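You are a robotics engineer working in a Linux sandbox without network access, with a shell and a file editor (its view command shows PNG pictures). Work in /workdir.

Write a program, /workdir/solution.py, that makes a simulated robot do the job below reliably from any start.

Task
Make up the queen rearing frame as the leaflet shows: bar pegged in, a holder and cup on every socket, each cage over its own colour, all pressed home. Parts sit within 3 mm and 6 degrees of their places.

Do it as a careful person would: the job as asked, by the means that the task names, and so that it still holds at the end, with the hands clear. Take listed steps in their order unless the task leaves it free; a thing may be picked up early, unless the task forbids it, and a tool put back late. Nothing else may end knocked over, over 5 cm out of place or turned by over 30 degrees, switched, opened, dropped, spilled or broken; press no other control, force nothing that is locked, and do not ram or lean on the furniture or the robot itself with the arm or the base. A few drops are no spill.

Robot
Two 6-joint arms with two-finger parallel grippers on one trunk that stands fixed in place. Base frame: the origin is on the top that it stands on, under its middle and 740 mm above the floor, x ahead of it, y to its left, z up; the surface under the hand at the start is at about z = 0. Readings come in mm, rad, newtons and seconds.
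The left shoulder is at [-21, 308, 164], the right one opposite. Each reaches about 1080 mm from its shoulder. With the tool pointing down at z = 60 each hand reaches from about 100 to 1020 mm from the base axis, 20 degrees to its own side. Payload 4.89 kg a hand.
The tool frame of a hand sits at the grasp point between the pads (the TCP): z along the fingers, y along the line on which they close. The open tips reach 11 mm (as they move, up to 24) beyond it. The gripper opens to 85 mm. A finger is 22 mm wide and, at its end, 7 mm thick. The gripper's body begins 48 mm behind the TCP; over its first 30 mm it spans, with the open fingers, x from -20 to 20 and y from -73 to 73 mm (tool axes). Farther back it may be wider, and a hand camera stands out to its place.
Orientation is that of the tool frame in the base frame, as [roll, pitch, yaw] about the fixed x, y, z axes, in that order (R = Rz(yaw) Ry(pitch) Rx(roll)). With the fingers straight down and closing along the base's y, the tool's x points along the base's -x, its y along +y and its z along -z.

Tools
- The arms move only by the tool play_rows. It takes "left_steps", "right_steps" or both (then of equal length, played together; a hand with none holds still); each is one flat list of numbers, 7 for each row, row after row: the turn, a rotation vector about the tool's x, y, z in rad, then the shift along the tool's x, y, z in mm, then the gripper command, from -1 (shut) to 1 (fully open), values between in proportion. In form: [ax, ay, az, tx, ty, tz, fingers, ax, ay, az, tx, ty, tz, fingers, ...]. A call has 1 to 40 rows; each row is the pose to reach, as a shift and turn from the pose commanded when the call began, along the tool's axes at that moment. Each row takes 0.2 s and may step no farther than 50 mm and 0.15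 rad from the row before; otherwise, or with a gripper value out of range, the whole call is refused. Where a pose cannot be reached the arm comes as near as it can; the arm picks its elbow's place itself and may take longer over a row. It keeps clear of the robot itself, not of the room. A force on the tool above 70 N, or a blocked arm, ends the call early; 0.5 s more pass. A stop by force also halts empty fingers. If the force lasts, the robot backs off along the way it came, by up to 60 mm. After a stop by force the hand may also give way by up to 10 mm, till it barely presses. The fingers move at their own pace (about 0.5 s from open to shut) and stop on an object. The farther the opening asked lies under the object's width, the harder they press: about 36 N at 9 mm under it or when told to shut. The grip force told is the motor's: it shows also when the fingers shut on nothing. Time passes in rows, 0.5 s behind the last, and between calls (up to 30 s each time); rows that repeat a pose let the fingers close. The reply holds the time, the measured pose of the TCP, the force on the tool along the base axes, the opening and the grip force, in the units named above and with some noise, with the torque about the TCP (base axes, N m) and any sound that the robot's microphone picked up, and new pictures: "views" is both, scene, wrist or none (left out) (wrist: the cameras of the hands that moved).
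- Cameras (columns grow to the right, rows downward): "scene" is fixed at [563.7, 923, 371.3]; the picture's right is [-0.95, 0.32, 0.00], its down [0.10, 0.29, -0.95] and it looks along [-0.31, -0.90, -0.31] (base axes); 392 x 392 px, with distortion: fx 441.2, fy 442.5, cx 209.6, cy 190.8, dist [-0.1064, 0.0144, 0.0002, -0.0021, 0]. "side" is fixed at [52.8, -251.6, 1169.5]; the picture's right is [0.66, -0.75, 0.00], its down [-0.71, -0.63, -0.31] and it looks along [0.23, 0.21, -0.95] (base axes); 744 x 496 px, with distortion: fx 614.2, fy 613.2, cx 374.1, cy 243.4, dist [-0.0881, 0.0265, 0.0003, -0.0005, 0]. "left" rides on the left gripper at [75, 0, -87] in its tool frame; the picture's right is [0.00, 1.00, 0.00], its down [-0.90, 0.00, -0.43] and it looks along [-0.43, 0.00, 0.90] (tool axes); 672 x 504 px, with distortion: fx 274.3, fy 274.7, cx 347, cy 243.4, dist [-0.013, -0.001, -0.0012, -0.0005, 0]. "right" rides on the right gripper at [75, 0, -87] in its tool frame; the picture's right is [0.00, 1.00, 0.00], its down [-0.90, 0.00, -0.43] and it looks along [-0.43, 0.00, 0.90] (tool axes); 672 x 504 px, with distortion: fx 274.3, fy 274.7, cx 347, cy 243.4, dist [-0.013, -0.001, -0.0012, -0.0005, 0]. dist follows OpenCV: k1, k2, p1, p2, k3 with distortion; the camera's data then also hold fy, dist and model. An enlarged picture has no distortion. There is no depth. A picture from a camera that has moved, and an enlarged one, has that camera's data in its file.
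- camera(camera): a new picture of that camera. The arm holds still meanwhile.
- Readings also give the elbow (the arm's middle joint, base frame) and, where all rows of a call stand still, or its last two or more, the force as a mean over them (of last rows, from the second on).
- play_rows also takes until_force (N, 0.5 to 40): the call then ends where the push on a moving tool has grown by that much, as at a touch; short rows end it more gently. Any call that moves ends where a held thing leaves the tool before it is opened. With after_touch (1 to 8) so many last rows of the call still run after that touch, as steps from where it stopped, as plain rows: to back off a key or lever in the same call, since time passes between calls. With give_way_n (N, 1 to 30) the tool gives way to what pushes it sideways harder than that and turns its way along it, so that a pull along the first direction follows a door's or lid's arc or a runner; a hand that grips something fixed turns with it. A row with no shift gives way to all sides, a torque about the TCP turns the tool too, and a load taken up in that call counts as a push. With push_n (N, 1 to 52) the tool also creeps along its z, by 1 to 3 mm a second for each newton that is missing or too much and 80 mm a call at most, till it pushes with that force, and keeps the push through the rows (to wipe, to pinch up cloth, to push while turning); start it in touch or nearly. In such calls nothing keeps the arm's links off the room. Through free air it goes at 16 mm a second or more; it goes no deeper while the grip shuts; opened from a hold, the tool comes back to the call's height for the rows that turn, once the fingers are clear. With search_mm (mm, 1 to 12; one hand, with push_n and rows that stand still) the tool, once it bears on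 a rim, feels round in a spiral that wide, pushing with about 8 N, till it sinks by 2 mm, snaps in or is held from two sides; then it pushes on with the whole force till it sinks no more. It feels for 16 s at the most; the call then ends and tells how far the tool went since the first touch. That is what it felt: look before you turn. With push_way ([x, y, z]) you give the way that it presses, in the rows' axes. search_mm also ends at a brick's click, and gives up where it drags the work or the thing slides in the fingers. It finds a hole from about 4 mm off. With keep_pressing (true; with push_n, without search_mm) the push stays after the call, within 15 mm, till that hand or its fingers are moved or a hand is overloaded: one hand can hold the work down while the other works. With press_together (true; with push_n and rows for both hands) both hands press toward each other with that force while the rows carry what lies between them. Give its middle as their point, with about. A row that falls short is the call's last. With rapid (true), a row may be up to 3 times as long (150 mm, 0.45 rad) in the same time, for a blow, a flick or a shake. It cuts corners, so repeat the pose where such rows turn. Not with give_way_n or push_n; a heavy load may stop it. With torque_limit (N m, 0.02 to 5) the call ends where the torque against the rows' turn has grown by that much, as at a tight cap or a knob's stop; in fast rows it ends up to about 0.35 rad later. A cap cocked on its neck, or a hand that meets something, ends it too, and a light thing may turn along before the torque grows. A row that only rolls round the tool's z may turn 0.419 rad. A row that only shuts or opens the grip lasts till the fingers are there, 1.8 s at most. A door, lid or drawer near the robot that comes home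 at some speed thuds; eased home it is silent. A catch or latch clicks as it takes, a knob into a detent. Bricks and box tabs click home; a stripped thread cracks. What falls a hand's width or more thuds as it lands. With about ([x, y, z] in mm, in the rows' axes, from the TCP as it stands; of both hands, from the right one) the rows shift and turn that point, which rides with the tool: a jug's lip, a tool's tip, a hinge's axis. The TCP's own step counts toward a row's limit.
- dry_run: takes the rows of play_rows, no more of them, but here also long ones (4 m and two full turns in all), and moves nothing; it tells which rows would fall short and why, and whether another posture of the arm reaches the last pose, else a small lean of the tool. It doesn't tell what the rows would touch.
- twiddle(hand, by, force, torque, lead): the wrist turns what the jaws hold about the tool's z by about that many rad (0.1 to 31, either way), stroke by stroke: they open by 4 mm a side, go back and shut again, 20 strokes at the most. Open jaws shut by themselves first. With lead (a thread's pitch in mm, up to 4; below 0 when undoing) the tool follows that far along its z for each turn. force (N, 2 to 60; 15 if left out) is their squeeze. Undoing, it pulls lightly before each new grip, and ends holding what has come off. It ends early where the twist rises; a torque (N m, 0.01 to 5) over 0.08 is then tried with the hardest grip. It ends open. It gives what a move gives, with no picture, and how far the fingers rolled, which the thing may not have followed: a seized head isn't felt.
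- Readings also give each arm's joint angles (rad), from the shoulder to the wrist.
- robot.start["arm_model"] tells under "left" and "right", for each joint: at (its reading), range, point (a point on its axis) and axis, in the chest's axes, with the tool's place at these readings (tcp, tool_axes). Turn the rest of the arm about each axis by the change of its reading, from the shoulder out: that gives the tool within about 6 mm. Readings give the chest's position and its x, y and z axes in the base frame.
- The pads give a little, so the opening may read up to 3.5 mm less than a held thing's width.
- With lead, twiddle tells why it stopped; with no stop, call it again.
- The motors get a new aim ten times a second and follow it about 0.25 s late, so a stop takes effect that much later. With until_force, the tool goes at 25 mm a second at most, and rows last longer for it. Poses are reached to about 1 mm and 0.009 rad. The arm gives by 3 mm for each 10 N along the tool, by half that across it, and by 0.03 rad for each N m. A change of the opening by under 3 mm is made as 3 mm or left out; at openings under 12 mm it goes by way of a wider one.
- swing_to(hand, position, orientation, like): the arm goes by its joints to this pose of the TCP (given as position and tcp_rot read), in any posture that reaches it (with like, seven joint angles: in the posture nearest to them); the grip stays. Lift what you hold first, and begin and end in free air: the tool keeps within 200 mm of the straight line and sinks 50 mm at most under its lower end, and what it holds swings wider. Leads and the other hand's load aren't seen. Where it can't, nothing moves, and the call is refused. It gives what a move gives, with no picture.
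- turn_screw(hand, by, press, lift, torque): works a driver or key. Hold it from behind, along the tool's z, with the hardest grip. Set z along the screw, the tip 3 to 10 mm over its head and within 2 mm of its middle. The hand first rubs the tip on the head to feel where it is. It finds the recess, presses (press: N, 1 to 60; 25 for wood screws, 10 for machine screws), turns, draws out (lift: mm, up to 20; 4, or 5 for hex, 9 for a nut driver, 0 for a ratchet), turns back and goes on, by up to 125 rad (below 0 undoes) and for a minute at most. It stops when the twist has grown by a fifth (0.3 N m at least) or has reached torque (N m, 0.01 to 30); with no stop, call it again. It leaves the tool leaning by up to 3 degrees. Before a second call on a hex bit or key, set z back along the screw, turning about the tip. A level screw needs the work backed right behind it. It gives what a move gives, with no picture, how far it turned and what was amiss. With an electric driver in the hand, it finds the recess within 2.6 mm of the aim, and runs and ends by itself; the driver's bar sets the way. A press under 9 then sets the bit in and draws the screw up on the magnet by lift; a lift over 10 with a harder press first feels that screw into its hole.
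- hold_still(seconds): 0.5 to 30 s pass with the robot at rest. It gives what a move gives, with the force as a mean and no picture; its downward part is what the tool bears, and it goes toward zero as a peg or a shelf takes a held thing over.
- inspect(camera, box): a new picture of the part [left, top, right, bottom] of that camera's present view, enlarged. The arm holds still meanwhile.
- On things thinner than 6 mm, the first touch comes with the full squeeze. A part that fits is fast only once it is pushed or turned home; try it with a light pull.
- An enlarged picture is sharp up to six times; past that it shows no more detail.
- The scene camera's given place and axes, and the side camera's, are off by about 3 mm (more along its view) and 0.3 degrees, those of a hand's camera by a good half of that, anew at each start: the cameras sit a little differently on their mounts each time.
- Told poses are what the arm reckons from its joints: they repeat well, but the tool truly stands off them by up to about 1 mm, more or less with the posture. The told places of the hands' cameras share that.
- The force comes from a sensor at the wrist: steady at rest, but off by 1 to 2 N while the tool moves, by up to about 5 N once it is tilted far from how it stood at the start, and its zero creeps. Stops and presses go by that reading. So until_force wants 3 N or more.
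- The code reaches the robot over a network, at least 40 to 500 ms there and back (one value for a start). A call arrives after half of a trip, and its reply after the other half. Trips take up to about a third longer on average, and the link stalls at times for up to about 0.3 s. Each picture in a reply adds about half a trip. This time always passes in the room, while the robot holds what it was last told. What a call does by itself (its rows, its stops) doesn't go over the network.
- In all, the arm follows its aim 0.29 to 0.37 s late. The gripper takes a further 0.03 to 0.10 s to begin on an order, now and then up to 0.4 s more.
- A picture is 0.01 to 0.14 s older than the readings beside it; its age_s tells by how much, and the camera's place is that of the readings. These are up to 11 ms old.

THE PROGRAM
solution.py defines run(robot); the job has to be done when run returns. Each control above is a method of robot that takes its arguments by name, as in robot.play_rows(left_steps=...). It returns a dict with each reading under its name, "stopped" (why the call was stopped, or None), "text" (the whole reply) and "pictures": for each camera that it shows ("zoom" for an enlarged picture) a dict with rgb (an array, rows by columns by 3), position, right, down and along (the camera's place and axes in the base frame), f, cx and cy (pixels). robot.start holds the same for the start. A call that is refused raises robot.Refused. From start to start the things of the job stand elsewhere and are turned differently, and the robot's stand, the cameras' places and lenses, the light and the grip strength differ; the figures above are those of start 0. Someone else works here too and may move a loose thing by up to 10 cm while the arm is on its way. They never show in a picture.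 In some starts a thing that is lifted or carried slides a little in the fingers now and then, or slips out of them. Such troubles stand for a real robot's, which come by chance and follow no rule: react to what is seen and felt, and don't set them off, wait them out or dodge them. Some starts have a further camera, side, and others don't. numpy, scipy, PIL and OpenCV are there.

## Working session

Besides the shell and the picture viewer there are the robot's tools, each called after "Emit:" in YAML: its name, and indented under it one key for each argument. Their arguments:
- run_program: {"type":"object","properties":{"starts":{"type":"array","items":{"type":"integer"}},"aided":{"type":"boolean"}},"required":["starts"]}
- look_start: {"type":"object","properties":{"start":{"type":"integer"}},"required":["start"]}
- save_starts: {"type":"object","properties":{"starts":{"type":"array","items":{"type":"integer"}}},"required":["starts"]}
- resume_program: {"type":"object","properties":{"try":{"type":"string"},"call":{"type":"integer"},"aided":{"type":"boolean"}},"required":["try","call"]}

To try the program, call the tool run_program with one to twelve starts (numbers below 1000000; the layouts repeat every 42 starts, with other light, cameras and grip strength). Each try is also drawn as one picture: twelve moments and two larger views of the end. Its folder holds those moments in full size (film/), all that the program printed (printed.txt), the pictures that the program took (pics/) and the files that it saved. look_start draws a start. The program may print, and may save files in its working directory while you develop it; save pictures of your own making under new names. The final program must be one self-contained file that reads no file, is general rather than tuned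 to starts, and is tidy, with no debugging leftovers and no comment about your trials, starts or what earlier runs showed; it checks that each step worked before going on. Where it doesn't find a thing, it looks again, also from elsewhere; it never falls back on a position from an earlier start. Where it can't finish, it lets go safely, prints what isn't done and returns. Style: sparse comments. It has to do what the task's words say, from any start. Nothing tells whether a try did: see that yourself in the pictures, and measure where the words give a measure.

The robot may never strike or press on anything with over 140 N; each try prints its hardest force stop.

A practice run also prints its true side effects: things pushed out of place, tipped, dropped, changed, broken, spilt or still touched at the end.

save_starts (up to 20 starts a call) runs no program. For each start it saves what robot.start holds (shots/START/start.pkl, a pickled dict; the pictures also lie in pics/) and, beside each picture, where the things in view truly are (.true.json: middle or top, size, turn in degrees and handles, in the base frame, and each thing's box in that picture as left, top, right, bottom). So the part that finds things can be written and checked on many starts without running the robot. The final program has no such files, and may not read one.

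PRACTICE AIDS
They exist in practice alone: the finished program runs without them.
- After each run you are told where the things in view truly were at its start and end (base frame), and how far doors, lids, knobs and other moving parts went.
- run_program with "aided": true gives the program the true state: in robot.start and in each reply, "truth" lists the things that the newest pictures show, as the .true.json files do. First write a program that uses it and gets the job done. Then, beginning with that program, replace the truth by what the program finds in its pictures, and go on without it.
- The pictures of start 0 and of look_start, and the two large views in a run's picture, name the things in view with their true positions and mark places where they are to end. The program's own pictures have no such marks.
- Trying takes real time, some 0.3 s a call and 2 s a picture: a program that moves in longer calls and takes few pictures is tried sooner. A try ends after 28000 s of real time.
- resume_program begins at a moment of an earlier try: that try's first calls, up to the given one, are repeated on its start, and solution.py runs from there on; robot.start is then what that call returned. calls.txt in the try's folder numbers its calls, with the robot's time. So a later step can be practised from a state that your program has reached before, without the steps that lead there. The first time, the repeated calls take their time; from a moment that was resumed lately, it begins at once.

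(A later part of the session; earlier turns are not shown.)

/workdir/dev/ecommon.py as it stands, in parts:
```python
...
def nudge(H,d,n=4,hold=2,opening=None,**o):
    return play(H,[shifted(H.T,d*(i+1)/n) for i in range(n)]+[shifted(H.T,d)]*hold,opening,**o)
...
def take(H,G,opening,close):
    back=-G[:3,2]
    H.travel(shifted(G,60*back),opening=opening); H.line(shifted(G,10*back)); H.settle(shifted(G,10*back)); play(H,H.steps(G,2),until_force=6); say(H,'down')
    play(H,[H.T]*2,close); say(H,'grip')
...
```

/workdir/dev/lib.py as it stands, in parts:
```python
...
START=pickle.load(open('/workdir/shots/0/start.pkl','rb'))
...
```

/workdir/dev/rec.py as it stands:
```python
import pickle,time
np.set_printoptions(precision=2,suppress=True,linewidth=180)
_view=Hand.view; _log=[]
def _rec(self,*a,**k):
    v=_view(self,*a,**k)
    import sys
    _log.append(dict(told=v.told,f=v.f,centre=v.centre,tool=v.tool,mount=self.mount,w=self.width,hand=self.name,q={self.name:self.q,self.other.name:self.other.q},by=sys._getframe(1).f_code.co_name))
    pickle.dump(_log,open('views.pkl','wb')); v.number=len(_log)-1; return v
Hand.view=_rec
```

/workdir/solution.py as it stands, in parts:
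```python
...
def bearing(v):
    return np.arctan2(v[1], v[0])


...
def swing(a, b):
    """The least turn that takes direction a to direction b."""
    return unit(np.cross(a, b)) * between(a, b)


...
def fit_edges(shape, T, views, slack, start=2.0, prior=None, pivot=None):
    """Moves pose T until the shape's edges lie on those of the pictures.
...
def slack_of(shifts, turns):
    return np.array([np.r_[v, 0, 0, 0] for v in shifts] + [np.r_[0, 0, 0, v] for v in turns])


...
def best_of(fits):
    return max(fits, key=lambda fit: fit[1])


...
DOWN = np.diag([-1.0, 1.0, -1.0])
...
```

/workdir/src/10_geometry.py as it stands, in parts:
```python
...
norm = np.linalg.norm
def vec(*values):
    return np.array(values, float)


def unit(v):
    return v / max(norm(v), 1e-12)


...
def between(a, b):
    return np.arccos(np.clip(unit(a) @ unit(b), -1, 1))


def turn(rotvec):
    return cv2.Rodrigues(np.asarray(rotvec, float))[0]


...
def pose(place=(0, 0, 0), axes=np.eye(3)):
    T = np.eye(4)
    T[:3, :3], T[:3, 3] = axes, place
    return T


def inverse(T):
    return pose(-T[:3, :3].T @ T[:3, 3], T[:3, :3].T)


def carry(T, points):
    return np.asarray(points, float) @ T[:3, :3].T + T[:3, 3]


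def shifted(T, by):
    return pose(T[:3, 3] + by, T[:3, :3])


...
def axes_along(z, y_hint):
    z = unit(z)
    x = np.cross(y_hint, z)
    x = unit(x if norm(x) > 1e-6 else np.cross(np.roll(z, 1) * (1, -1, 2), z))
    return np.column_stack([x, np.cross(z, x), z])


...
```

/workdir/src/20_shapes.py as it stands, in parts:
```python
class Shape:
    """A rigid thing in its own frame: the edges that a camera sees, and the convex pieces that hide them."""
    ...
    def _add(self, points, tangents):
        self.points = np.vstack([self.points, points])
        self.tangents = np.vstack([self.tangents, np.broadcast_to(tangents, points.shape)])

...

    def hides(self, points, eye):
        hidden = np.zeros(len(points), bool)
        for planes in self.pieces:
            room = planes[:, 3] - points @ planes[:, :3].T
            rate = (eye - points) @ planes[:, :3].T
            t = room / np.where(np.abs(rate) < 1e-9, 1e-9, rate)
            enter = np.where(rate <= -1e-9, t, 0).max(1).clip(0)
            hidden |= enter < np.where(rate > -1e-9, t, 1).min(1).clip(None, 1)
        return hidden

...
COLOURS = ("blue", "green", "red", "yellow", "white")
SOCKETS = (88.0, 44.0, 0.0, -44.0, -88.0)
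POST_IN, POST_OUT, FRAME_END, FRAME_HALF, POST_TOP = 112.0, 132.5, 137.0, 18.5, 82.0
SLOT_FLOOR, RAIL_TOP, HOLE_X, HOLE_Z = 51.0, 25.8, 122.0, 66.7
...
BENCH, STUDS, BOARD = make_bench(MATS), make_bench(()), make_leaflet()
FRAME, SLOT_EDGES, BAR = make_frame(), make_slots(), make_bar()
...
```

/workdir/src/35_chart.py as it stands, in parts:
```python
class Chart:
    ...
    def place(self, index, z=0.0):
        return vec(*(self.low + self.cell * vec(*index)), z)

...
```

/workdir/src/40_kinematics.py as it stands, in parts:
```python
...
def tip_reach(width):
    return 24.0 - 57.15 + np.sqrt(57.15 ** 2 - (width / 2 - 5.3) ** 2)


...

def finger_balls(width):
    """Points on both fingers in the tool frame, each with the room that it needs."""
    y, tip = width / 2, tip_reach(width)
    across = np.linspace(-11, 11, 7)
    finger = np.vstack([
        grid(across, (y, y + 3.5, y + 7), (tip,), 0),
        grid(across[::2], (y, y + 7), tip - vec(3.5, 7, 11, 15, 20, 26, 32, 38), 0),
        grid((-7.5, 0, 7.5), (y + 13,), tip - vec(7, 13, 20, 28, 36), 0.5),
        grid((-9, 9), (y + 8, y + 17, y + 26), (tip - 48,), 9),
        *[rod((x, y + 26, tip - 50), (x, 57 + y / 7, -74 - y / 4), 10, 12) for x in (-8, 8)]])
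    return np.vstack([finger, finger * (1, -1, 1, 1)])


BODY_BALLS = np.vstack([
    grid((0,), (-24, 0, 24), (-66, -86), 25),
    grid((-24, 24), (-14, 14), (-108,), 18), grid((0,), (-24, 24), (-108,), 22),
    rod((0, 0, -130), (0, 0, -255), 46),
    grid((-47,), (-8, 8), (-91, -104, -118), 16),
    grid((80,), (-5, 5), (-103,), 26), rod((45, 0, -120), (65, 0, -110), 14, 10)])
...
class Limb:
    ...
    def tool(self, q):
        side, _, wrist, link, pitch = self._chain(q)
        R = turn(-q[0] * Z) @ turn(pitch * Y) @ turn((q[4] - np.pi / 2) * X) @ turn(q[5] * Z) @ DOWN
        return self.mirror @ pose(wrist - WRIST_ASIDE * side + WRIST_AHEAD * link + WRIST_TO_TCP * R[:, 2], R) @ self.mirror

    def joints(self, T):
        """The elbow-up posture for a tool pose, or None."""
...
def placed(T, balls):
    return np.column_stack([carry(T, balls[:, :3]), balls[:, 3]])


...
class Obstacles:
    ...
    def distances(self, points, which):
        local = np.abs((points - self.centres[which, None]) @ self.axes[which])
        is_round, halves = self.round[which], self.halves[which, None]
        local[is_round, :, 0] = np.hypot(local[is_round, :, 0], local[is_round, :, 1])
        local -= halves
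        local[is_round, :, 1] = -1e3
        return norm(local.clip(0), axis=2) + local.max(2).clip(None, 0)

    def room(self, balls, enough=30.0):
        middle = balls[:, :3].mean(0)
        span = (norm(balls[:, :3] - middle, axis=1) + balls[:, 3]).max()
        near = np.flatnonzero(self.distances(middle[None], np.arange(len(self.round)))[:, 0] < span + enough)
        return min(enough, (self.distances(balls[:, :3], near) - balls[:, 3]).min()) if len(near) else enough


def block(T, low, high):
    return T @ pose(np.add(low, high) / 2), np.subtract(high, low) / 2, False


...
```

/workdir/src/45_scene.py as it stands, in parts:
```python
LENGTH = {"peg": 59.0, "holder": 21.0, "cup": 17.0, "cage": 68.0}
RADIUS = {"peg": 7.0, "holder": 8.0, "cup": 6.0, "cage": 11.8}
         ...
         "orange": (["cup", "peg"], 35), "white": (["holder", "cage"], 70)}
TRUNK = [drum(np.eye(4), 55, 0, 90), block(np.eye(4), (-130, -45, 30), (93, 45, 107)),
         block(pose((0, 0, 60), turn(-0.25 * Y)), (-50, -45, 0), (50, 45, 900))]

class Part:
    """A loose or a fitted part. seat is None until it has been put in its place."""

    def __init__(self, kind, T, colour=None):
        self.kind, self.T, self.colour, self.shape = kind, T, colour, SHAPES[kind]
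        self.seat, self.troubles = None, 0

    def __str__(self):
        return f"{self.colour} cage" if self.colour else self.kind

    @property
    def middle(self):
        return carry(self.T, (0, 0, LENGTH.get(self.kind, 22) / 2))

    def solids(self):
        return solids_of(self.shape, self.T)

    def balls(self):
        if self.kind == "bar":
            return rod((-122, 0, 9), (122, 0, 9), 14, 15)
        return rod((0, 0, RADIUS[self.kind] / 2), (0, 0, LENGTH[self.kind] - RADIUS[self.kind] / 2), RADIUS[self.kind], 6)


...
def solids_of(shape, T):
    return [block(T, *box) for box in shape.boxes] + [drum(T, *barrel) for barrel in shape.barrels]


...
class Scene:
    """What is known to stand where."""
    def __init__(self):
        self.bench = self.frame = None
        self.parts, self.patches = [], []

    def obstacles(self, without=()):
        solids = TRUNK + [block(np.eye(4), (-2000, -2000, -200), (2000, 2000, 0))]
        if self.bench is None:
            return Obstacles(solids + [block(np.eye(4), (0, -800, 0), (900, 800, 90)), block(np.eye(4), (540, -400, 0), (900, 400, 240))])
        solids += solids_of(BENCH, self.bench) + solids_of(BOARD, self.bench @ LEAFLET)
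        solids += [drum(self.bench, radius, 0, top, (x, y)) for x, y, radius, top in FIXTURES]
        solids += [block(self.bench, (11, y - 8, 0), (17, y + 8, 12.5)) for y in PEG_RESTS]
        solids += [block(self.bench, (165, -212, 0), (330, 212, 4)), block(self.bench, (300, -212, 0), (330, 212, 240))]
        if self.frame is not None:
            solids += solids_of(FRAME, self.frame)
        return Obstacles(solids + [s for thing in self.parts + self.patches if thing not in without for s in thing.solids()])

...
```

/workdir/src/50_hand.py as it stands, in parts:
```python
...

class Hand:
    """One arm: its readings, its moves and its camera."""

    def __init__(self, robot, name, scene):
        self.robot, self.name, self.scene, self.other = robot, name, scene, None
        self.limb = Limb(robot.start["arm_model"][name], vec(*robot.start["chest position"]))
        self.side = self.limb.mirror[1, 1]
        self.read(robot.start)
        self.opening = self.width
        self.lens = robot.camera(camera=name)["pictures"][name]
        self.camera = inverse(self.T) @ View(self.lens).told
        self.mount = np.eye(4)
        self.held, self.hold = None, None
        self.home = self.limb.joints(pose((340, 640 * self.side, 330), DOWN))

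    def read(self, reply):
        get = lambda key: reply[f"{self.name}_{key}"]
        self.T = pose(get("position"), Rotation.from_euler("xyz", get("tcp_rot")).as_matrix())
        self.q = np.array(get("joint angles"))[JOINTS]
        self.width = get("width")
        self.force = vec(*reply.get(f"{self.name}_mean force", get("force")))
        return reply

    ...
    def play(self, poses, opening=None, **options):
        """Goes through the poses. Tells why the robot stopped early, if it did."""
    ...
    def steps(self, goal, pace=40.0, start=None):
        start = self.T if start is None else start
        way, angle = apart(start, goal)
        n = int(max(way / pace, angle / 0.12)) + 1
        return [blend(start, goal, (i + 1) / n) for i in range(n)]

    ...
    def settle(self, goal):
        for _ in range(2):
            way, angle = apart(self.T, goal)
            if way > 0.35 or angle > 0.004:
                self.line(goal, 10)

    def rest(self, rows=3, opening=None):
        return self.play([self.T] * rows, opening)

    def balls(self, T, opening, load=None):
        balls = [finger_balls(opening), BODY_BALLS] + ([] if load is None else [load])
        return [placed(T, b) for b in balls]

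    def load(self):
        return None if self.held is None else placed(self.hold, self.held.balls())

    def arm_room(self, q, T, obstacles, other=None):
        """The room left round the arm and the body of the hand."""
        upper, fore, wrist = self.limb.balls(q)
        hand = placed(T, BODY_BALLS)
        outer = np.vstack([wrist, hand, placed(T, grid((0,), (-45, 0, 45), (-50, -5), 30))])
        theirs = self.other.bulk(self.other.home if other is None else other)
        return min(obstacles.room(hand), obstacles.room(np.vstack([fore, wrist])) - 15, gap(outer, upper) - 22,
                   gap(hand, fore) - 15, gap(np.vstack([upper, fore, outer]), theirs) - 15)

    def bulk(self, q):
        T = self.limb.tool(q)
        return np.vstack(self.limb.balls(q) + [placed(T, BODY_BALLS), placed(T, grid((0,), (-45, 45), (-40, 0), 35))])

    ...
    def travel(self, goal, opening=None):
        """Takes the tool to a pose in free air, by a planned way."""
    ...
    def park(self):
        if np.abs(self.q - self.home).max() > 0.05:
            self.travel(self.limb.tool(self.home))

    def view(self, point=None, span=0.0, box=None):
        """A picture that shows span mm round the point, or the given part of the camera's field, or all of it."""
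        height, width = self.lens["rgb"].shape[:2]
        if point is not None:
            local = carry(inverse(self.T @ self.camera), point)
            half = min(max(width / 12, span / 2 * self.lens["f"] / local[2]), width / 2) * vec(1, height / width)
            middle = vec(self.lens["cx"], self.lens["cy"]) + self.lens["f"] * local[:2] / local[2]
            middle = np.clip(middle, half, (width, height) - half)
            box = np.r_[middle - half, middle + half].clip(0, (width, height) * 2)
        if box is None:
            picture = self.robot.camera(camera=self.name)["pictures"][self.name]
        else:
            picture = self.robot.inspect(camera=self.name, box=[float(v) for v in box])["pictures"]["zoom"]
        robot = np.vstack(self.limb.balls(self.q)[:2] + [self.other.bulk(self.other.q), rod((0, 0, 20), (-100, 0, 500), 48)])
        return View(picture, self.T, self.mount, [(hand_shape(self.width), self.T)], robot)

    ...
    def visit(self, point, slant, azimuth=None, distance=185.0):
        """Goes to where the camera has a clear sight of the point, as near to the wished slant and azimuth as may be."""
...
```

View /workdir/tmp/a.png

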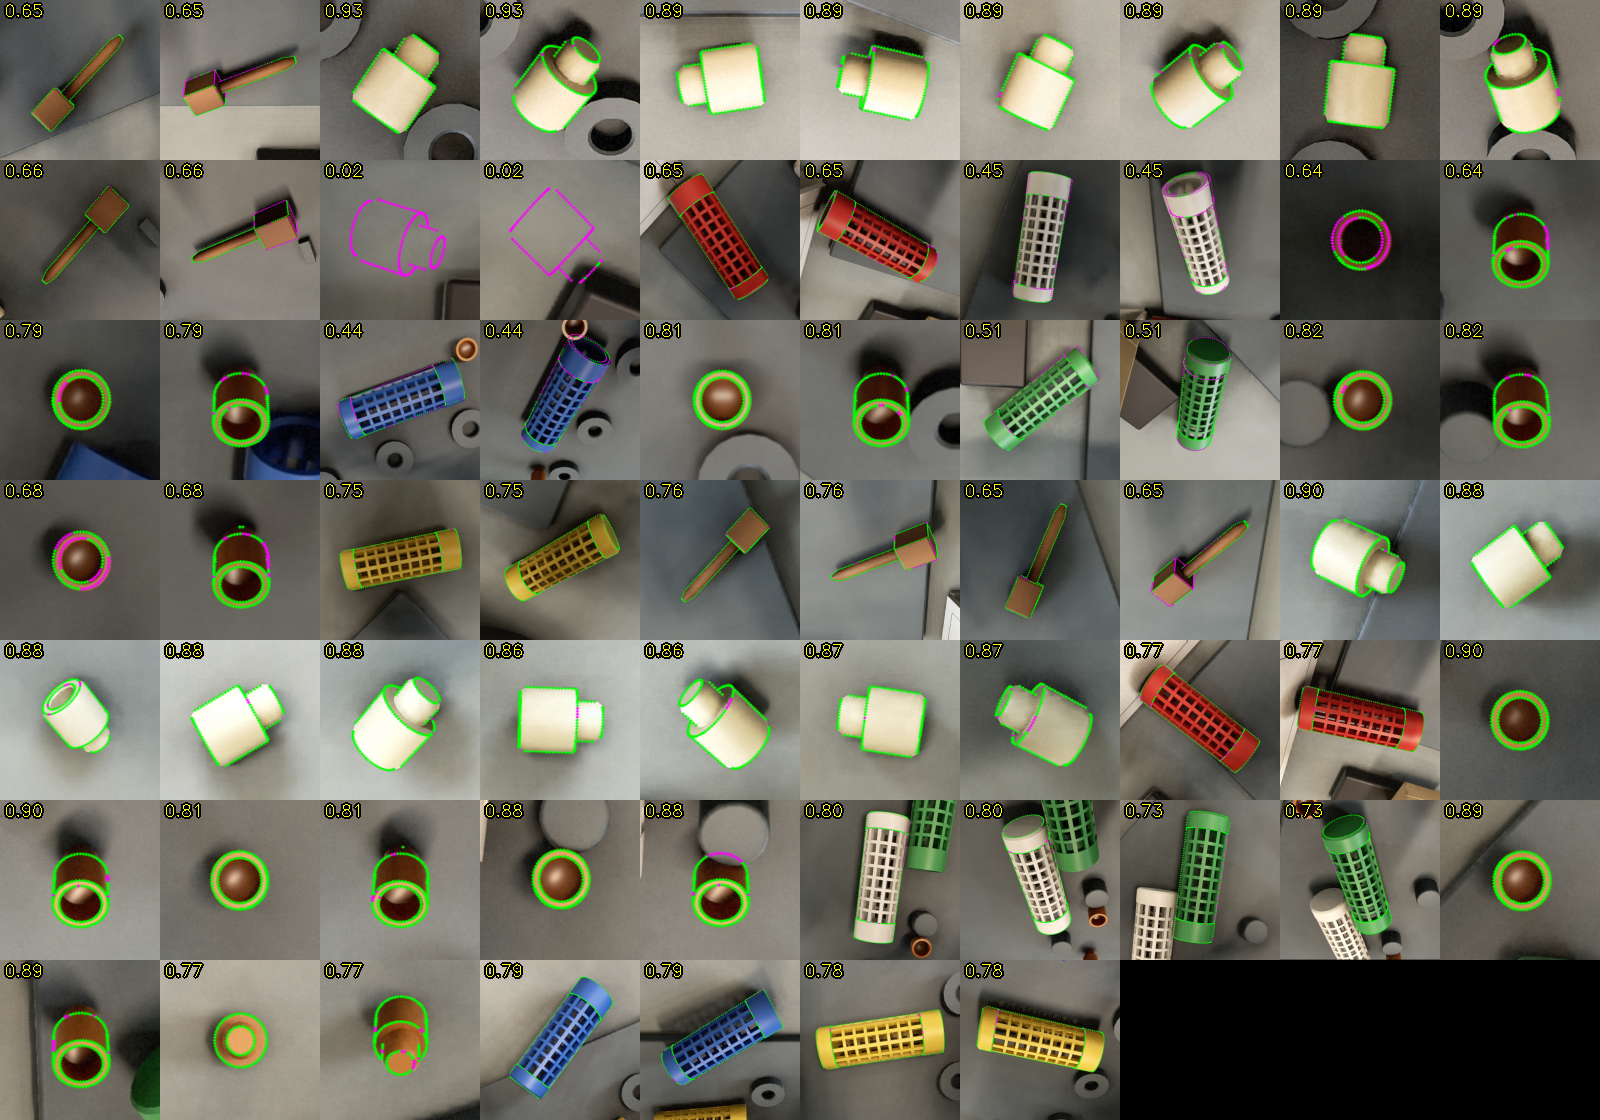

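```bash
cd /workdir
python3 - <<'E'
p='src/20_shapes.py'; s=open(p).read()
s=s.replace('''    def hides(self, points, eye):
''','''    def mount(self, other, at, edges=True):
        """Adds another shape, shifted to a place."""
        at = vec(*at)
        self.pieces += [np.column_stack([p[:, :3], p[:, 3] + p[:, :3] @ at]) for p in other.pieces]
        self.hulls += [hull + at for hull in other.hulls]
        if edges:
            self._add(other.points + at, other.tangents)
            self.cones += [(c + at * (1, 1, 0), z0 + at[2], r0, z1 + at[2], r1) for c, z0, r0, z1, r1 in other.cones]

    def hides(self, points, eye):
''')
s=s.replace("        self.points = np.vstack([self.points, points])","        self.points = np.vstack([self.points, points])")
open(p,'w').write(s)

p='src/40_kinematics.py'; s=open(p).read()
a=s.index('    def room(self, balls'); b=s.index('def block(')
s=s[:a]+'''    def rooms(self, balls, shifts, enough):
        """The room left round the balls at each of these shifts."""
        points = (balls[:, :3] + shifts[:, None]).reshape(-1, 3)
        middle = (points.min(0) + points.max(0)) / 2
        span = norm(points - middle, axis=1).max() + balls[:, 3].max()
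        near = np.flatnonzero(self.distances(middle[None], np.arange(len(self.round)))[:, 0] < span + enough)
        if not len(near):
            return np.full(len(shifts), enough)
        return (self.distances(points, near).min(0).reshape(len(shifts), -1) - balls[:, 3]).min(1).clip(None, enough)

    def room(self, balls, enough=30.0):
        return self.rooms(balls, np.zeros((1, 3)), enough)[0]


'''+s[b:]
s=s.replace("def finger_balls(width):","@functools.lru_cache(200)\ndef finger_balls(width):")
open(p,'w').write(s)

p='src/45_scene.py'; s=open(p).read()
s=s.replace('''class Part:
''','''class Seat:
    """A part's place on the frame. The part comes in from the way out, and meets its mate at depth from home."""

    def __init__(self, kind, name, T, out, depth, colour=None, needs=None):
        self.kind, self.name, self.T, self.out, self.depth = kind, name, T, out, depth
        self.colour, self.needs, self.part = colour, needs, None


def make_seats():
    """All places, in the leaflet's order."""
    bar = Seat("bar", "the bar", pose((0, 0, SLOT_FLOOR)), Z, POST_TOP - SLOT_FLOOR)
    pegs = [Seat("peg", f"the peg at the {name} end", pose((x, 41 - FRAME_HALF, HOLE_Z), axes_along(-Y, X)), -Y, 41, needs=bar)
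            for name, x in (("white", -HOLE_X), ("blue", HOLE_X))]
    seats, under = [bar] + pegs, [bar] * len(SOCKETS)
    for kind, z, depth in STACK:
        under = [Seat(kind, f"the {kind} on {colour}", pose((x, 0, SLOT_FLOOR + z)), Z, depth, colour if kind == "cage" else None, below)
                 for colour, x, below in zip(COLOURS, SOCKETS, under)]
        seats += under
    return seats


class Part:
''',1)
s=s.replace('''TRUNK = [''','''# Each part on a socket: the height of its lower end over the bar's underside, and how far it goes in.
STACK = ("holder", 15.2, 6.8), ("cup", 29.2, 7.0), ("cage", 15.0, 31.3)
TRUNK = [''')
s=s.replace('''        self.parts, self.patches = [], []

    def obstacles(self, without=()):
        solids = TRUNK + [block(np.eye(4), (-2000, -2000, -200), (2000, 2000, 0))]
''','''        self.parts, self.patches, self.seats = [], [], make_seats()

    def move_frame(self, T):
        self.frame = T
        for seat in self.seats:
            if seat.part:
                seat.part.T = T @ seat.T

    def assembly(self, frame_edges=True):
        """The frame with what stands on it, as one shape."""
        shape = Shape(1.0)
        shape.mount(FRAME, (0, 0, 0), frame_edges)
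        for seat in self.seats:
            if seat.part and seat.kind != "peg":
                shape.mount(seat.part.shape, seat.T[:3, 3])
        return shape

    def loose(self):
        return [part for part in self.parts if part.seat is None]

    def obstacles(self, without=()):
        solids = TRUNK + [block(np.eye(4), (-2000, -2000, -200), (2000, 2000, -GRAZE))]
''')
s=s.replace("solids += solids_of(BENCH, self.bench) + solids_of(BOARD","solids += solids_of(BENCH, shifted(self.bench, -GRAZE * Z)) + solids_of(BOARD")
s=s.replace('''TRUNK = [''','''GRAZE = 0.7  # fingers may come this much nearer to the table and the mats than to other things
TRUNK = [''')
open(p,'w').write(s)
E
cat > src/55_plan.py <<'E'
# Where the pads may take each kind: the stretch along its axis, the best point and length of contact, and its width.
GRIPS = {"bar": (-70, 70, 0, 20, 20.0), "peg": (41, 59, 52, 12, 14.0), "holder": (6.8, 19.8, 14, 9, 16.0),
         "cup": (7, 17, 12.5, 7, 11.6), "cage": (0, 66, 48, 18, 23.5)}
PITCHES = np.radians([0, 15, 30, 38, 45, 52, 60, 75, 90, 105, 120, 135, 150, 165, 180])
ALL_ROUND = np.linspace(-np.pi, np.pi, 24, endpoint=False)
FLIP = pose(axes=turn(np.pi * Z))
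LEEWAY = 3.5  # how far each finger opens to let go


class Grasp:
    """A tool pose at a part, the part's width there and how far the fingers open beforehand."""

    def __init__(self, T, width, opening, cost, short=0.0):
        self.T, self.width, self.opening, self.cost, self.short = T, width, opening, cost, short

    @property
    def up(self):
        return unit(Z - self.T[:3, 1] * self.T[2, 1])


def spins(kind):
    return {"bar": [0], "peg": ALL_ROUND[::6]}.get(kind, ALL_ROUND)


def grip_axes(part, for_moving):
    """Poses whose z is a line that the pads can take, with the fingers closing along y: (pose, grip, cost)."""
    T, grip = part.T, GRIPS[part.kind]
    if part.kind == "bar":
        return [(T @ pose((0, 0, 6), axes_along(X, -Y)), grip, 0)]
    if part.kind == "peg":
        grips = [(grip, 0)] + [((8, 38, 30, 14, 6.0), 3)] * for_moving
        return [(T @ pose(axes=turn(spin * Z)), grip, cost) for spin in spins("peg") for grip, cost in grips]
    A = pose(T[:3, 3], axes_along(T[:3, 2], np.cross(T[:3, 2], Z)))
    if abs(T[2, 2]) > 0.8:
        return [(A @ pose(axes=turn(spin * Z)), grip, 0) for spin in ALL_ROUND]
    ways = [(A @ pose(axes=turn(roll * Z)), grip, 6 * abs(roll)) for roll in (0, -0.17, 0.17, -0.35, 0.35)]
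    if for_moving:
        reach = RADIUS[part.kind] * 0.45
        ways.append((A @ pose((0, 0, LENGTH[part.kind] / 2), axes_along(-Y, Z)), (-reach, reach, 0, 2 * reach, LENGTH[part.kind]), 1.5))
    return ways


@functools.lru_cache(None)
def tip_places(grip, pitch):
    """Places of the fingertips at which the pads hold the line well, and the cost of each."""
    low, high, best, enough, _ = grip
    ahead, across = vec(-np.sin(pitch), 0, -np.cos(pitch)), vec(np.cos(pitch), 0, -np.sin(pitch))
    along = np.arange(max(low - 8, best - 50), min(high + 12, best + 50), max(1.5, (high - low) / 16))
    tips = np.array([(x, 0, z) for x in np.arange(-10, 9, 1.0) for z in along])
    line = np.arange(low + 0.25, high, 0.5)
    offsets = line[:, None] * Z - tips[:, None]
    depth, aside = -offsets @ ahead, np.abs(offsets @ across)
    held = (depth > 0.7) & (depth < 28) & (aside < 10.3)
    count = held.sum(1).clip(1)
    contact, middle, aside = count / 2, (held * line).sum(1) / count, (held * aside).sum(1) / count
    cost = 10 * (1 - contact / enough).clip(0) + 3 * np.abs(middle - best) / (high - low) * (1 + 3 * (low < -50)) + 0.05 * aside
    cost += 0.5 * (5 - (held * depth).max(1)).clip(0) + 0.05 * ((held * depth).max(1) - 14).clip(0)
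    keep = contact >= 0.55 * enough
    return tips[keep], cost[keep]


def tightness(room):
    return np.where(room < 0.7, np.inf, 2.5 * (2.2 - room).clip(0))


def finger_sweep(width, opening):
    return np.vstack([finger_balls(opening), finger_balls(width)[finger_balls(width)[:, 2] > tip_reach(width) - 8]])


class Planner:
    """Finds ways to take a part and to bring it to its seat, or else to a free place on the table."""

    def __init__(self, scene, part):
        self.scene, self.part, self.obstacles = scene, part, scene.obstacles(without=[part])

    def finger_cost(self, T, width, opening, shifts):
        balls = placed(T, finger_sweep(width, opening))
        tips = balls[finger_sweep(width, opening)[:, 2] > tip_reach(width) - 8][::3]
        cost = tightness(self.obstacles.rooms(tips, shifts, 2.5))
        free = np.isfinite(cost)
        if free.any():
            cost[free] = tightness(self.obstacles.rooms(balls, shifts[free], 2.5))
        return cost

    def seat_cost(self, seat, hold, width, shifts):
        """What the fingers' room at the seat costs for each shift of the hold, and how far short of home they must stop."""
        home, out = self.scene.frame @ seat.T, self.scene.frame[:3, :3] @ seat.out
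        costs, shorts = [], []
        for spin, short in itertools.product(ALL_ROUND[::6] if seat.kind != "bar" else [0], (0, 2.0) if seat.kind in ("holder", "cup") else [0]):
            P = shifted(home @ pose(axes=turn(spin * Z)), short * out)
            if (P @ hold)[2, 2] < -0.3:
                costs.append(self.finger_cost(P @ hold, width, width + 2 * LEEWAY, shifts @ P[:3, :3].T) + short)
                shorts.append(short)
        return (np.min(costs, 0), np.take(shorts, np.argmin(costs, 0))) if costs else (np.full(len(shifts), np.inf),) * 2

    def grasps(self, seat=None):
        """The grasps for which the fingers have room, best first. With a seat, they must have room there too."""
        found, back, at_seat = [], inverse(self.part.T), {}
        for (A, grip, extra), pitch in itertools.product(grip_axes(self.part, seat is None), PITCHES):
            width = grip[-1]
            T = A @ pose(axes=axes_along((-np.sin(pitch), 0, -np.cos(pitch)) * np.ones(3), Y)) @ pose(-tip_reach(width) * Z)
            tips, costs = tip_places(grip, pitch)
            tilt, shifts, shorts = between(T[:3, 2], -Z), tips @ A[:3, :3].T, np.zeros(len(tips))
            if tilt > 1.1 or not len(tips):
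                continue
            if seat:
                if pitch not in at_seat:
                    at_seat[pitch] = self.seat_cost(seat, back @ T, width, shifts @ back[:3, :3].T)
                costs, shorts = costs + at_seat[pitch][0], at_seat[pitch][1]
            usable = np.flatnonzero(np.isfinite(costs))
            for margin, toll in ((4.5, 0), (3.0, 0.8), (1.8, 2.5)) if len(usable) else ():
                total = costs[usable] + self.finger_cost(T, width, width + 2 * margin, shifts[usable])
                i = usable[total.argmin()]
                if np.isfinite(total.min()):
                    cost = total.min() + toll + extra + 1.2 * tilt ** 2
                    found += [Grasp(shifted(T, shifts[i]) @ side, width, width + 2 * margin, cost, shorts[i]) for side in (np.eye(4), FLIP)]
                    if total.min() < costs.min() + 0.8:
                        break
        return sorted(found, key=lambda grasp: grasp.cost)

    def arm_cost(self, hand, poses):
        """What it costs a hand to reach these poses, one after the other."""
        qs = [hand.posture(T) for T in poses]
        if any(q is None for q in qs) or np.ptp(qs, axis=0).max() > 1.5:
            return np.inf
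        room = min(hand.arm_room(q, T, self.obstacles) for q, T in zip(qs, poses))
        return np.inf if room < 2 else 0.25 * max(12 - room, 0) + 0.5 * max(abs(qs[0][5]) - 2.4, 0) + 2 * max(abs(qs[0][4] - np.pi / 2) - 0.7, 0)

    def pick_cost(self, hand, grasp):
        return self.arm_cost(hand, [grasp.T, shifted(grasp.T, 75 * grasp.up)]) + norm(grasp.T[:2, 3] - hand.foot) / 600

    def placing(self, hand, hold, width, goal, out=Z, depth=0.0, turns=None):
        """The best tool pose that brings the held part to a goal, spun about its axis as need be, and its cost."""
        best = np.inf, None
        for spin in spins(self.part.kind) if turns is None else turns:
            T = goal @ pose(axes=turn(spin * Z)) @ inverse(hold)
            if T[2, 2] < -0.3:
                entry = shifted(T, (depth + 5) * out)
                cost = 1.2 * between(T[:3, 2], -Z) ** 2 + self.arm_cost(hand, [T, entry, shifted(entry, 45 * Z)])
                if cost < best[0]:
                    cost += self.finger_cost(T, width, width + 2 * LEEWAY, np.outer((0, depth / 2, depth), out)).max()
                    cost += 2 * self.scene.assembly().hides(carry(inverse(self.scene.frame), [goal[:3, 3] + (depth + 1) * out]),
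                                                            carry(inverse(self.scene.frame) @ entry, hand.camera[:3, 3]))[0]
                    cost += 0.1 * norm(hand.posture(T) - hand.home)
                    best = min(best, (cost, T), key=lambda option: option[0])
        return best

    def seating(self, hand, hold, width, seat, short):
        out = self.scene.frame[:3, :3] @ seat.out
        return self.placing(hand, hold, width, shifted(self.scene.frame @ seat.T, short * out), out, seat.depth - short)

    def direct(self, hands, seat):
        """The cheapest way to bring the part to its seat in one grasp: (cost, hand, grasp)."""
        best, known = (np.inf, None, None), {}
        for grasp in self.grasps(seat):
            if grasp.cost + 1 > best[0]:
                break
            for hand in hands:
                cost = grasp.cost + self.pick_cost(hand, grasp)
                if cost < best[0]:
                    hold = inverse(grasp.T) @ self.part.T
                    key = (hand, *np.round(hold[:3, 2:], 1).flat)
                    if key not in known:
                        known[key] = self.seating(hand, hold, grasp.width, seat, grasp.short)[0]
                    best = min(best, (cost + known[key], hand, grasp), key=lambda option: option[0])
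        return best
E
python3 - <<'E'
p='/workdir/src/50_hand.py'; s=open(p).read()
s=s.replace('''        self.home = self.limb.joints(''','''        self.foot = carry(self.limb.mirror, self.limb.shoulder)[:2]
        self.barred, self.trail = [], []
        self.home = self.limb.joints(''')
s=s.replace('''    def balls(self, T, opening, load=None):
        balls = [finger_balls(opening), BODY_BALLS] + ([] if load is None else [load])
        return [placed(T, b) for b in balls]
''','''    def posture(self, T):
        """The joint angles for a tool pose, or None if it is out of reach or like one that the arm has failed to reach."""
        q = self.limb.joints(T)
        return None if q is None or any(np.abs(q - bad).max() < 0.2 for bad in self.barred) else q
''')
s=s.replace('''        theirs = self.other.bulk(self.other.home if other is None else other)
''','''        theirs = self.other.bulk(tuple(self.other.home if other is None else other))
''')
s=s.replace('''    def bulk(self, q):
''','''    @functools.lru_cache(8)
    def bulk(self, q):
''')
s=s.replace("self.other.bulk(self.other.q)","self.other.bulk(tuple(self.other.q))")
open(p,'w').write(s)
E
cat >> dev/lib.py <<'E'
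class FakeRobot:
    start=START
    def camera(self,camera): return {'pictures':START['pictures']}
def fake_hands(sc):
    L,R=Hand(FakeRobot(),'left',sc),Hand(FakeRobot(),'right',sc); L.other,R.other=R,L
    for H in(L,R): H.q=H.home; H.T=H.limb.tool(H.home)
    return L,R
def seat_all(sc,n):
    for s in sc.seats[:n]:
        s.part=Part(s.kind,np.eye(4),s.colour); s.part.seat=s; sc.parts.append(s.part)
    sc.move_frame(sc.frame)
E
python3 tmp/t8.py runs/019_start2 runs/021_start{0,12,15,33,38} > tmp/o.txt
cat > tmp/t10.py <<'E'
import sys,time; sys.path.insert(0,'dev')
from lib import *
keep=pickle.load(open('tmp/keep.pkl','rb'))
for run in sys.argv[1:]:
    I=pickle.load(open(run+'/info2.pkl','rb')); sc=Scene(); sc.bench=I['bench']; sc.frame=I['frame']; hands=fake_hands(sc)
    sc.parts=[Part('bar',I['bar'])]+[Part(k,T,tint if k=='cage' else None) for r,ns,k,tint,T,q in keep if r==run and q>0.3]
    for seat in sc.seats:
        c=[p for p in sc.loose() if p.kind==seat.kind and p.colour==seat.colour]
        if not c: c=[Part(seat.kind,pose((0,0,-500)))]; sc.parts+=c
        else:
            p=c[0]; t=time.time(); cost,H,g=Planner(sc,p).direct(hands,seat)
            if g: h=inverse(g.T)@p.T; print(run[-7:],p,p.middle.round(),'%.1f %.1f'%(cost,g.cost),H.name[0],'open',g.opening-g.width,'short',g.short,'tilt %d phi %d'%(np.degrees(between(g.T[:3,2],-Z)),np.degrees(between(-g.T[:3,2],p.T[:3,2]))),'cam',g.T[2,0].round(1),'mid',(carry(inverse(g.T),p.middle)-24*Z).round(1),'%.1fs'%(time.time()-t))
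            else: print(run[-7:],p,p.middle.round(),p.T[:3,2].round(1),'NONE','%.1fs'%(time.time()-t))
        seat.part=c[0]; c[0].seat=seat; sc.move_frame(sc.frame)
E
python3 tmp/t10.py runs/021_start{0,12,38}
```

```text
_start0 bar [466. 335.  17.] 2.9 2.0 l open 9.0 short 0 tilt 1 phi 0 cam -0.0 mid [ 2.5  0.  -7.2] 0.5s
_start0 peg [359. 218.  15.] 1.5 0.7 l open 9.0 short 0 tilt 0 phi 90 cam -0.0 mid [-26.  -0.  -4.] 0.4s
_start0 peg [363. 400.  16.] 3.3 2.2 l open 9.0 short 0 tilt 0 phi 90 cam 0.0 mid [-26.  -0.  -1.] 0.6s
_start0 holder [294. 257.  16.] [-1.  -0.2  0. ] NONE 1.3s
_start0 holder [219. 232.   8.] [ 0.2 -1.   0. ] NONE 1.3s
_start0 holder [270. 168.   8.] 11.1 7.8 r open 9.0 short 0.0 tilt 45 phi 44 cam -0.7 mid [3.7 0.  1.9] 1.6s
_start0 holder [298. 412.  16.] 6.6 5.2 l open 9.0 short 2.0 tilt 44 phi 45 cam 0.7 mid [-2.3  0.   0.5] 1.6s
_start0 cup [ 397. -286.   17.] 1.1 0.3 r open 9.000000000000002 short 0.0 tilt 1 phi 0 cam 0.0 mid [0. 0. 1.] 5.2s
_start0 cup [ 363. -284.   17.] 1.2 0.5 r open 9.000000000000002 short 0.0 tilt 1 phi 0 cam 0.0 mid [ 3. -0.  1.] 3.2s
_start0 cup [ 339. -168.   16.] 1.1 0.3 r open 9.000000000000002 short 0.0 tilt 1 phi 0 cam 0.0 mid [0. 0. 1.] 4.9s
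_start0 cup [ 418. -332.   17.] 1.5 0.6 r open 9.000000000000002 short 0.0 tilt 1 phi 0 cam 0.0 mid [6. 0. 1.] 3.6s
_start0 cup [ 495. -371.   16.] 1.2 0.3 r open 9.000000000000002 short 0.0 tilt 0 phi 0 cam 0.0 mid [0. 0. 1.] 2.7s
_start0 blue cage [ 352. -241.   19.] 3.4 1.6 r open 9.0 short 0 tilt 38 phi 52 cam 0.6 mid [-7.   0.  -9.7] 4.5s
_start0 green cage [ 353. -105.   16.] 9.1 7.8 r open 6.0 short 0 tilt 50 phi 29 cam 0.8 mid [12.6  0.  17.5] 7.5s
_start0 red cage [ 501. -166.   19.] 4.6 0.6 r open 9.0 short 0 tilt 29 phi 59 cam -0.5 mid [-10.1   0.    0.9] 7.2s
_start0 yellow cage [ 223. -428.   10.] 3.4 1.2 r open 9.0 short 0 tilt 29 phi 59 cam 0.5 mid [16.8  0.   5.8] 4.9s
_start0 white cage [ 498. -258.   20.] 3.1 0.8 r open 9.0 short 0 tilt 38 phi 51 cam 0.6 mid [9.2 0.  3. ] 4.8s
start12 bar [531. 503.  19.] 1.5 0.4 l open 9.0 short 0 tilt 13 phi 14 cam 0.2 mid [-0.3 -0.  -8.6] 0.5s
start12 peg [365. 365.  15.] 0.9 0.2 l open 9.0 short 0 tilt 1 phi 90 cam -0.0 mid [-26.   0.  -5.] 0.4s
start12 peg [350. 553.  15.] 1.4 0.7 l open 9.0 short 0 tilt 1 phi 90 cam -0.0 mid [-26.   0.  -4.] 0.4s
start12 holder [289. 257.   9.] 12.8 6.6 l open 9.0 short 2.0 tilt 30 phi 59 cam 0.5 mid [-1.  -0.  -0.7] 2.1s
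start12 holder [261. 273.  11.] [-0. -0. -1.] NONE 0.0s
start12 holder [272. 426.  17.] [-0.3  1.   0. ] NONE 1.2s
start12 holder [175. 492.   9.] 4.7 3.5 l open 9.0 short 2.0 tilt 51 phi 37 cam 0.8 mid [-1.5  0.  -0.4] 1.5s
start12 holder [258. 544.  16.] 4.7 3.8 l open 9.0 short 0.0 tilt 60 phi 29 cam 0.9 mid [-4.1  0.   0.9] 1.7s
start12 cup [351. -56.  17.] 1.3 0.3 r open 9.000000000000002 short 0.0 tilt 1 phi 0 cam 0.0 mid [ 0. -0.  1.] 5.3s
start12 cup [ 311. -106.   17.] 1.2 0.3 r open 9.000000000000002 short 0.0 tilt 1 phi 0 cam 0.0 mid [ 0. -0.  1.] 3.8s
start12 cup [ 462. -206.   16.] 1.3 0.3 r open 9.000000000000002 short 0.0 tilt 1 phi 0 cam 0.0 mid [0. 0. 1.] 4.6s
start12 cup [ 571. -149.    6.] 13.3 7.9 l open 9.000000000000002 short 2.0 tilt 54 phi 37 cam 0.8 mid [-5.2  0.   1.5] 1.3s
start12 cup [ 385. -245.   17.] 1.2 0.3 r open 9.000000000000002 short 0.0 tilt 1 phi 0 cam 0.0 mid [0. 0. 1.] 4.0s
start12 blue cage [ 404. -138.   20.] 3.4 1.4 r open 9.0 short 0 tilt 37 phi 51 cam 0.6 mid [-3.8  0.  -7.1] 4.5s
start12 green cage [ 355. -158.   20.] 2.7 0.8 r open 9.0 short 0 tilt 37 phi 52 cam -0.6 mid [-9.2  0.   3. ] 5.7s
start12 red cage [403. -77.  20.] 2.8 1.0 r open 9.0 short 0 tilt 45 phi 45 cam 0.7 mid [5.1 0.  1.9] 6.4s
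start12 yellow cage [ 501. -202.   20.] 2.8 1.0 r open 9.0 short 0 tilt 44 phi 44 cam -0.7 mid [-5.1  0.   1.9] 6.2s
start12 white cage [ 498. -363.   12.] 2.7 1.0 r open 9.0 short 0 tilt 44 phi 44 cam 0.7 mid [5.1 0.  1.9] 4.7s
start38 bar [521. 491.  16.] 3.9 2.9 l open 9.0 short 0 tilt 2 phi 0 cam 0.0 mid [ 2.5 -0.  -6.2] 0.4s
start38 peg [407. 371.  14.] 5.3 4.2 l open 6.0 short 0 tilt 14 phi 105 cam 0.3 mid [-29.2   0.   -8.9] 0.4s
start38 peg [407. 551.  15.] 1.5 0.2 l open 9.0 short 0 tilt 1 phi 90 cam 0.0 mid [-26.   0.  -5.] 0.4s
start38 holder [249. 498.  16.] 4.4 3.3 l open 9.0 short 0.0 tilt 59 phi 29 cam 0.9 mid [-3.2 -0.   0.4] 1.4s
start38 holder [173. 487.   9.] [-0.3 -1.   0. ] NONE 1.4s
start38 holder [226. 355.  10.] 3.0 2.3 l open 9.0 short 0.0 tilt 45 phi 0 cam -0.7 mid [ 6.   0.  -1.3] 2.4s
start38 holder [156. 313.   8.] 6.4 5.2 l open 9.0 short 2.0 tilt 45 phi 44 cam 0.7 mid [-2.3  0.   0.5] 1.5s
start38 holder [256. 274.   8.] 6.2 3.9 l open 9.0 short 0.0 tilt 59 phi 29 cam 0.9 mid [-5.7 -0.   0.1] 1.8s
start38 cup [ 491. -116.   17.] 1.4 0.3 r open 9.000000000000002 short 0.0 tilt 0 phi 0 cam -0.0 mid [0. 0. 1.] 4.8s
start38 cup [ 301. -259.   17.] 1.0 0.3 r open 9.000000000000002 short 0.0 tilt 0 phi 0 cam 0.0 mid [ 0. -0.  1.] 3.8s
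start38 cup [ 278. -346.    5.] [-0.4 -0.9 -0. ] NONE 0.8s
start38 cup [ 480. -260.   17.] 1.3 0.3 r open 9.000000000000002 short 0.0 tilt 0 phi 0 cam 0.0 mid [0. 0. 1.] 4.2s
start38 cup [ 524. -302.   16.] 1.3 0.3 r open 9.000000000000002 short 0.0 tilt 1 phi 0 cam 0.0 mid [0. 0. 1.] 2.8s
start38 blue cage [ 362. -193.   20.] 7.2 4.9 r open 9.0 short 0 tilt 30 phi 59 cam 0.5 mid [24.9 -0.   8.2] 4.0s
start38 green cage [ 451. -169.   19.] 8.7 6.3 r open 9.0 short 0 tilt 31 phi 59 cam 0.5 mid [19.3  0.   9.6] 8.6s
start38 red cage [463.  -8.  16.] 3.4 0.8 r open 9.0 short 0 tilt 37 phi 59 cam 0.6 mid [10.1  0.   0.9] 4.3s
start38 yellow cage [ 508. -179.   20.] 3.2 0.8 r open 9.0 short 0 tilt 37 phi 52 cam -0.6 mid [-9.2  0.   3. ] 5.9s
start38 white cage [ 366. -232.   19.] 2.6 1.0 r open 9.0 short 0 tilt 44 phi 44 cam 0.7 mid [5.1 0.  1.9] 5.9s
```

```bash
cd /workdir
cat > dev/e9.py <<'E'
def look_part(H,sc,part):
    v=H.view(part.middle,LENGTH[part.kind]+35)
    T,q=fit_edges(part.shape,part.T,[v],slack_of([2*X,2*Y,0.3*Z],[0.08*Z,0.01*X,0.01*Y]),1.5)
    print('   look',carry(T,(0,0,10))-carry(part.T,(0,0,10)),round(q,2)); return T
def pick(H,sc,part,g):
    rel=inverse(part.T)@g.T
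    H.other.park(); H.travel(shifted(g.T,60*g.up),g.opening)
    for h in (14,):
        part.T=look_part(H,sc,part); H.line(shifted(part.T@rel,h*g.up))
    part.T=look_part(H,sc,part); G=part.T@rel
    play(H,H.steps(G,2)+[G],until_force=5); print('   at',H.T[:3,3]-G[:3,3],H.force)
    play(H,[H.T]*2,g.width-SQ[part.kind]); r=play(H,[H.T]*3); print('   width',H.width,r[H.name+'_grip_force'],H.force)
    hold=inverse(H.T)@part.T; H.held,H.hold=part,hold
    inhand(H); H.line(shifted(H.T,70*g.up)); inhand(H)
def inhand(H,v=None):
    p=H.held; T=H.T@H.hold; v=v or H.view(carry(T,(0,0,LENGTH[p.kind]/2)),LENGTH[p.kind]+25); R=H.T[:3,:3]
    T2,q=fit_edges(p.shape,T,[v],slack_of([1.5*R[:,0],1*R[:,1],1.5*R[:,2]],[0.05*R[:,1],0.01*R[:,0],0.01*R[:,2]]),1.5); h=inverse(H.T)@T2
    print('   inhand',carry(h,(0,0,10))-carry(H.hold,(0,0,10)),np.degrees(swing(H.hold[:3,2],h[:3,2])),round(q,2),H.width)
SQ={'holder':12,'cup':2.5,'cage':3}
def run(robot):
    I=pickle.load(open('/workdir/runs/021_start0/info2.pkl','rb')); keep=pickle.load(open('/workdir/tmp/keep.pkl','rb'))
    sc=Scene(); sc.bench=I['bench']; sc.frame=I['frame']; L,R=Hand(robot,'left',sc),Hand(robot,'right',sc); L.other,R.other=R,L
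    L.mount,R.mount=I['mount']['left'],I['mount']['right']
    sc.parts=[Part(k,T,tint if k=='cage' else None) for r,ns,k,tint,T,q in keep if r.endswith('start0') and q>0.3]
    s=sc.seats[0]; s.part=Part('bar',np.eye(4)); s.part.seat=s; sc.parts.append(s.part); sc.move_frame(sc.frame)
    vs=[]
    for sl in(0,0.7): L.visit(carry(sc.frame,(0,0,70)),sl); vs.append(L.view(carry(sc.frame,(0,0,70)),200))
    F,q=best_of(fit_edges(sc.assembly(False),sc.frame@pose(by),vs,slack_of([3*X,3*Y,1*Z],[0.03*Z]),3.0) for by in(0*X,3*X,-3*X,3*Y,-3*Y)); print('frame',F[:3,3],q); sc.move_frame(F)
    for kind,where,k in(('holder',(298,412,16),5),('cup',(339,-168,16),10),('cage',(501,-166,19),15)):
        part=min(sc.loose(),key=lambda p:norm(p.middle-where)); seat=sc.seats[k]; pl=Planner(sc,part); cost,H,g=pl.direct((L,R),seat)
        print(kind,H.name,cost,g.short); pick(H,sc,part,g)
        _,G=pl.seating(H,H.hold,g.width,seat,g.short); rel=inverse(sc.frame@seat.T)@shifted(G,-g.short*Z)
        top=seat.depth+4
        H.travel(shifted(sc.frame@seat.T@rel,(top+45)*Z)); H.line(shifted(sc.frame@seat.T@rel,top*Z))
        v=H.view(carry(sc.frame@seat.T,(0,0,top+5)),90); inhand(H,v); v.blinds.append((part.shape,H.T@H.hold))
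        F,q=fit_edges(sc.assembly(False),sc.frame,[v],slack_of([1*X,1*Y,0.5*Z],[0.005*Z]),1.5); print('   seat',F[:3,3]-sc.frame[:3,3],q); sc.move_frame(F)
        G=sc.frame@seat.T@rel; H.line(shifted(G,top*Z),5); H.settle(shifted(G,top*Z)); H.rest(); f0=H.force.copy(); z=top
        while z>-9:
            step=1.5 if z<9 or z>seat.depth-4 else 4; nudge(H,-step*Z,2,3); z-=step
            print('   cmd %.1f'%z,H.T[:3,3]-G[:3,3],H.force-f0,H.width)
            if (H.force-f0)[2]>22: break
        inhand(H); nudge(H,Z*max(0,H.force[2]-f0[2])*0.2,2); print('   eased',H.T[:3,3]-G[:3,3],H.force-f0)
        play(H,[H.T]*2,g.width+7); H.line(shifted(H.T,50*Z)); H.held=None; seat.part=part; part.seat=seat; sc.move_frame(sc.frame)
        def check():
            c=carry(part.T,(0,0,8)); H.visit(c,1.0,bearing(sc.frame[:3,1])); v=H.view(c,60 if kind!='cage' else 130)
            T,q=best_of(fit_edges(part.shape,shifted(part.T,d*Z),[v],slack_of([.5*X,.5*Y,3*Z],[0.03*X,0.03*Y]),1.5) for d in(0,2,4)); print('   stands',T[:3,3]-part.T[:3,3],T[:3,2],q)
        check()
        tip=carry(part.T,(0,0,LENGTH[kind])); P=pose(tip+tip_reach(0)*Z,turn((bearing(sc.frame[:3,1]))*Z)@DOWN)
        if H.posture(P) is None or abs(H.posture(P)[5])>2: P=P@FLIP
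        H.travel(shifted(P,40*Z),0); H.line(shifted(P,7*Z)); H.rest(); f0=H.force.copy(); z=7
        while z>-20:
            nudge(H,-1.5*Z,2,3); z-=1.5; print('   press %.1f'%z,H.T[:3,3]-P[:3,3],H.force-f0)
            if (H.force-f0)[2]>42: break
        H.line(shifted(P,40*Z)); H.opening=60; check()
        print([(t['name'],t['centre']) for t in robot.camera(camera='side').get('truth',[]) if norm(np.subtract(t['centre'],(426,26,80)))<70])
E
python3 - <<'E'
p='/workdir/src/50_hand.py'; s=open(p).read(); print(s[s.index('class Hand'):s.index('    def read')])
E
cat > dev/resume.py <<'E'
_init=Hand.__init__
def _resumed(self,robot,name,scene):
    _init(self,robot,name,scene)
E
cat src/*.py dev/rec.py dev/ecommon.py dev/e9.py > solution.py
```

```text
class Hand:
    """One arm: its readings, its moves and its camera."""

    def __init__(self, robot, name, scene):
        self.robot, self.name, self.scene, self.other = robot, name, scene, None
        self.limb = Limb(robot.start["arm_model"][name], vec(*robot.start["chest position"]))
        self.side = self.limb.mirror[1, 1]
        self.read(robot.start)
        self.opening = self.width
        self.lens = robot.camera(camera=name)["pictures"][name]
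        self.camera = inverse(self.T) @ View(self.lens).told
        self.mount = np.eye(4)
        self.held, self.hold = None, None
        self.foot = carry(self.limb.mirror, self.limb.shoulder)[:2]
        self.barred, self.trail = [], []
        self.home = self.limb.joints(pose((340, 640 * self.side, 330), DOWN))
```

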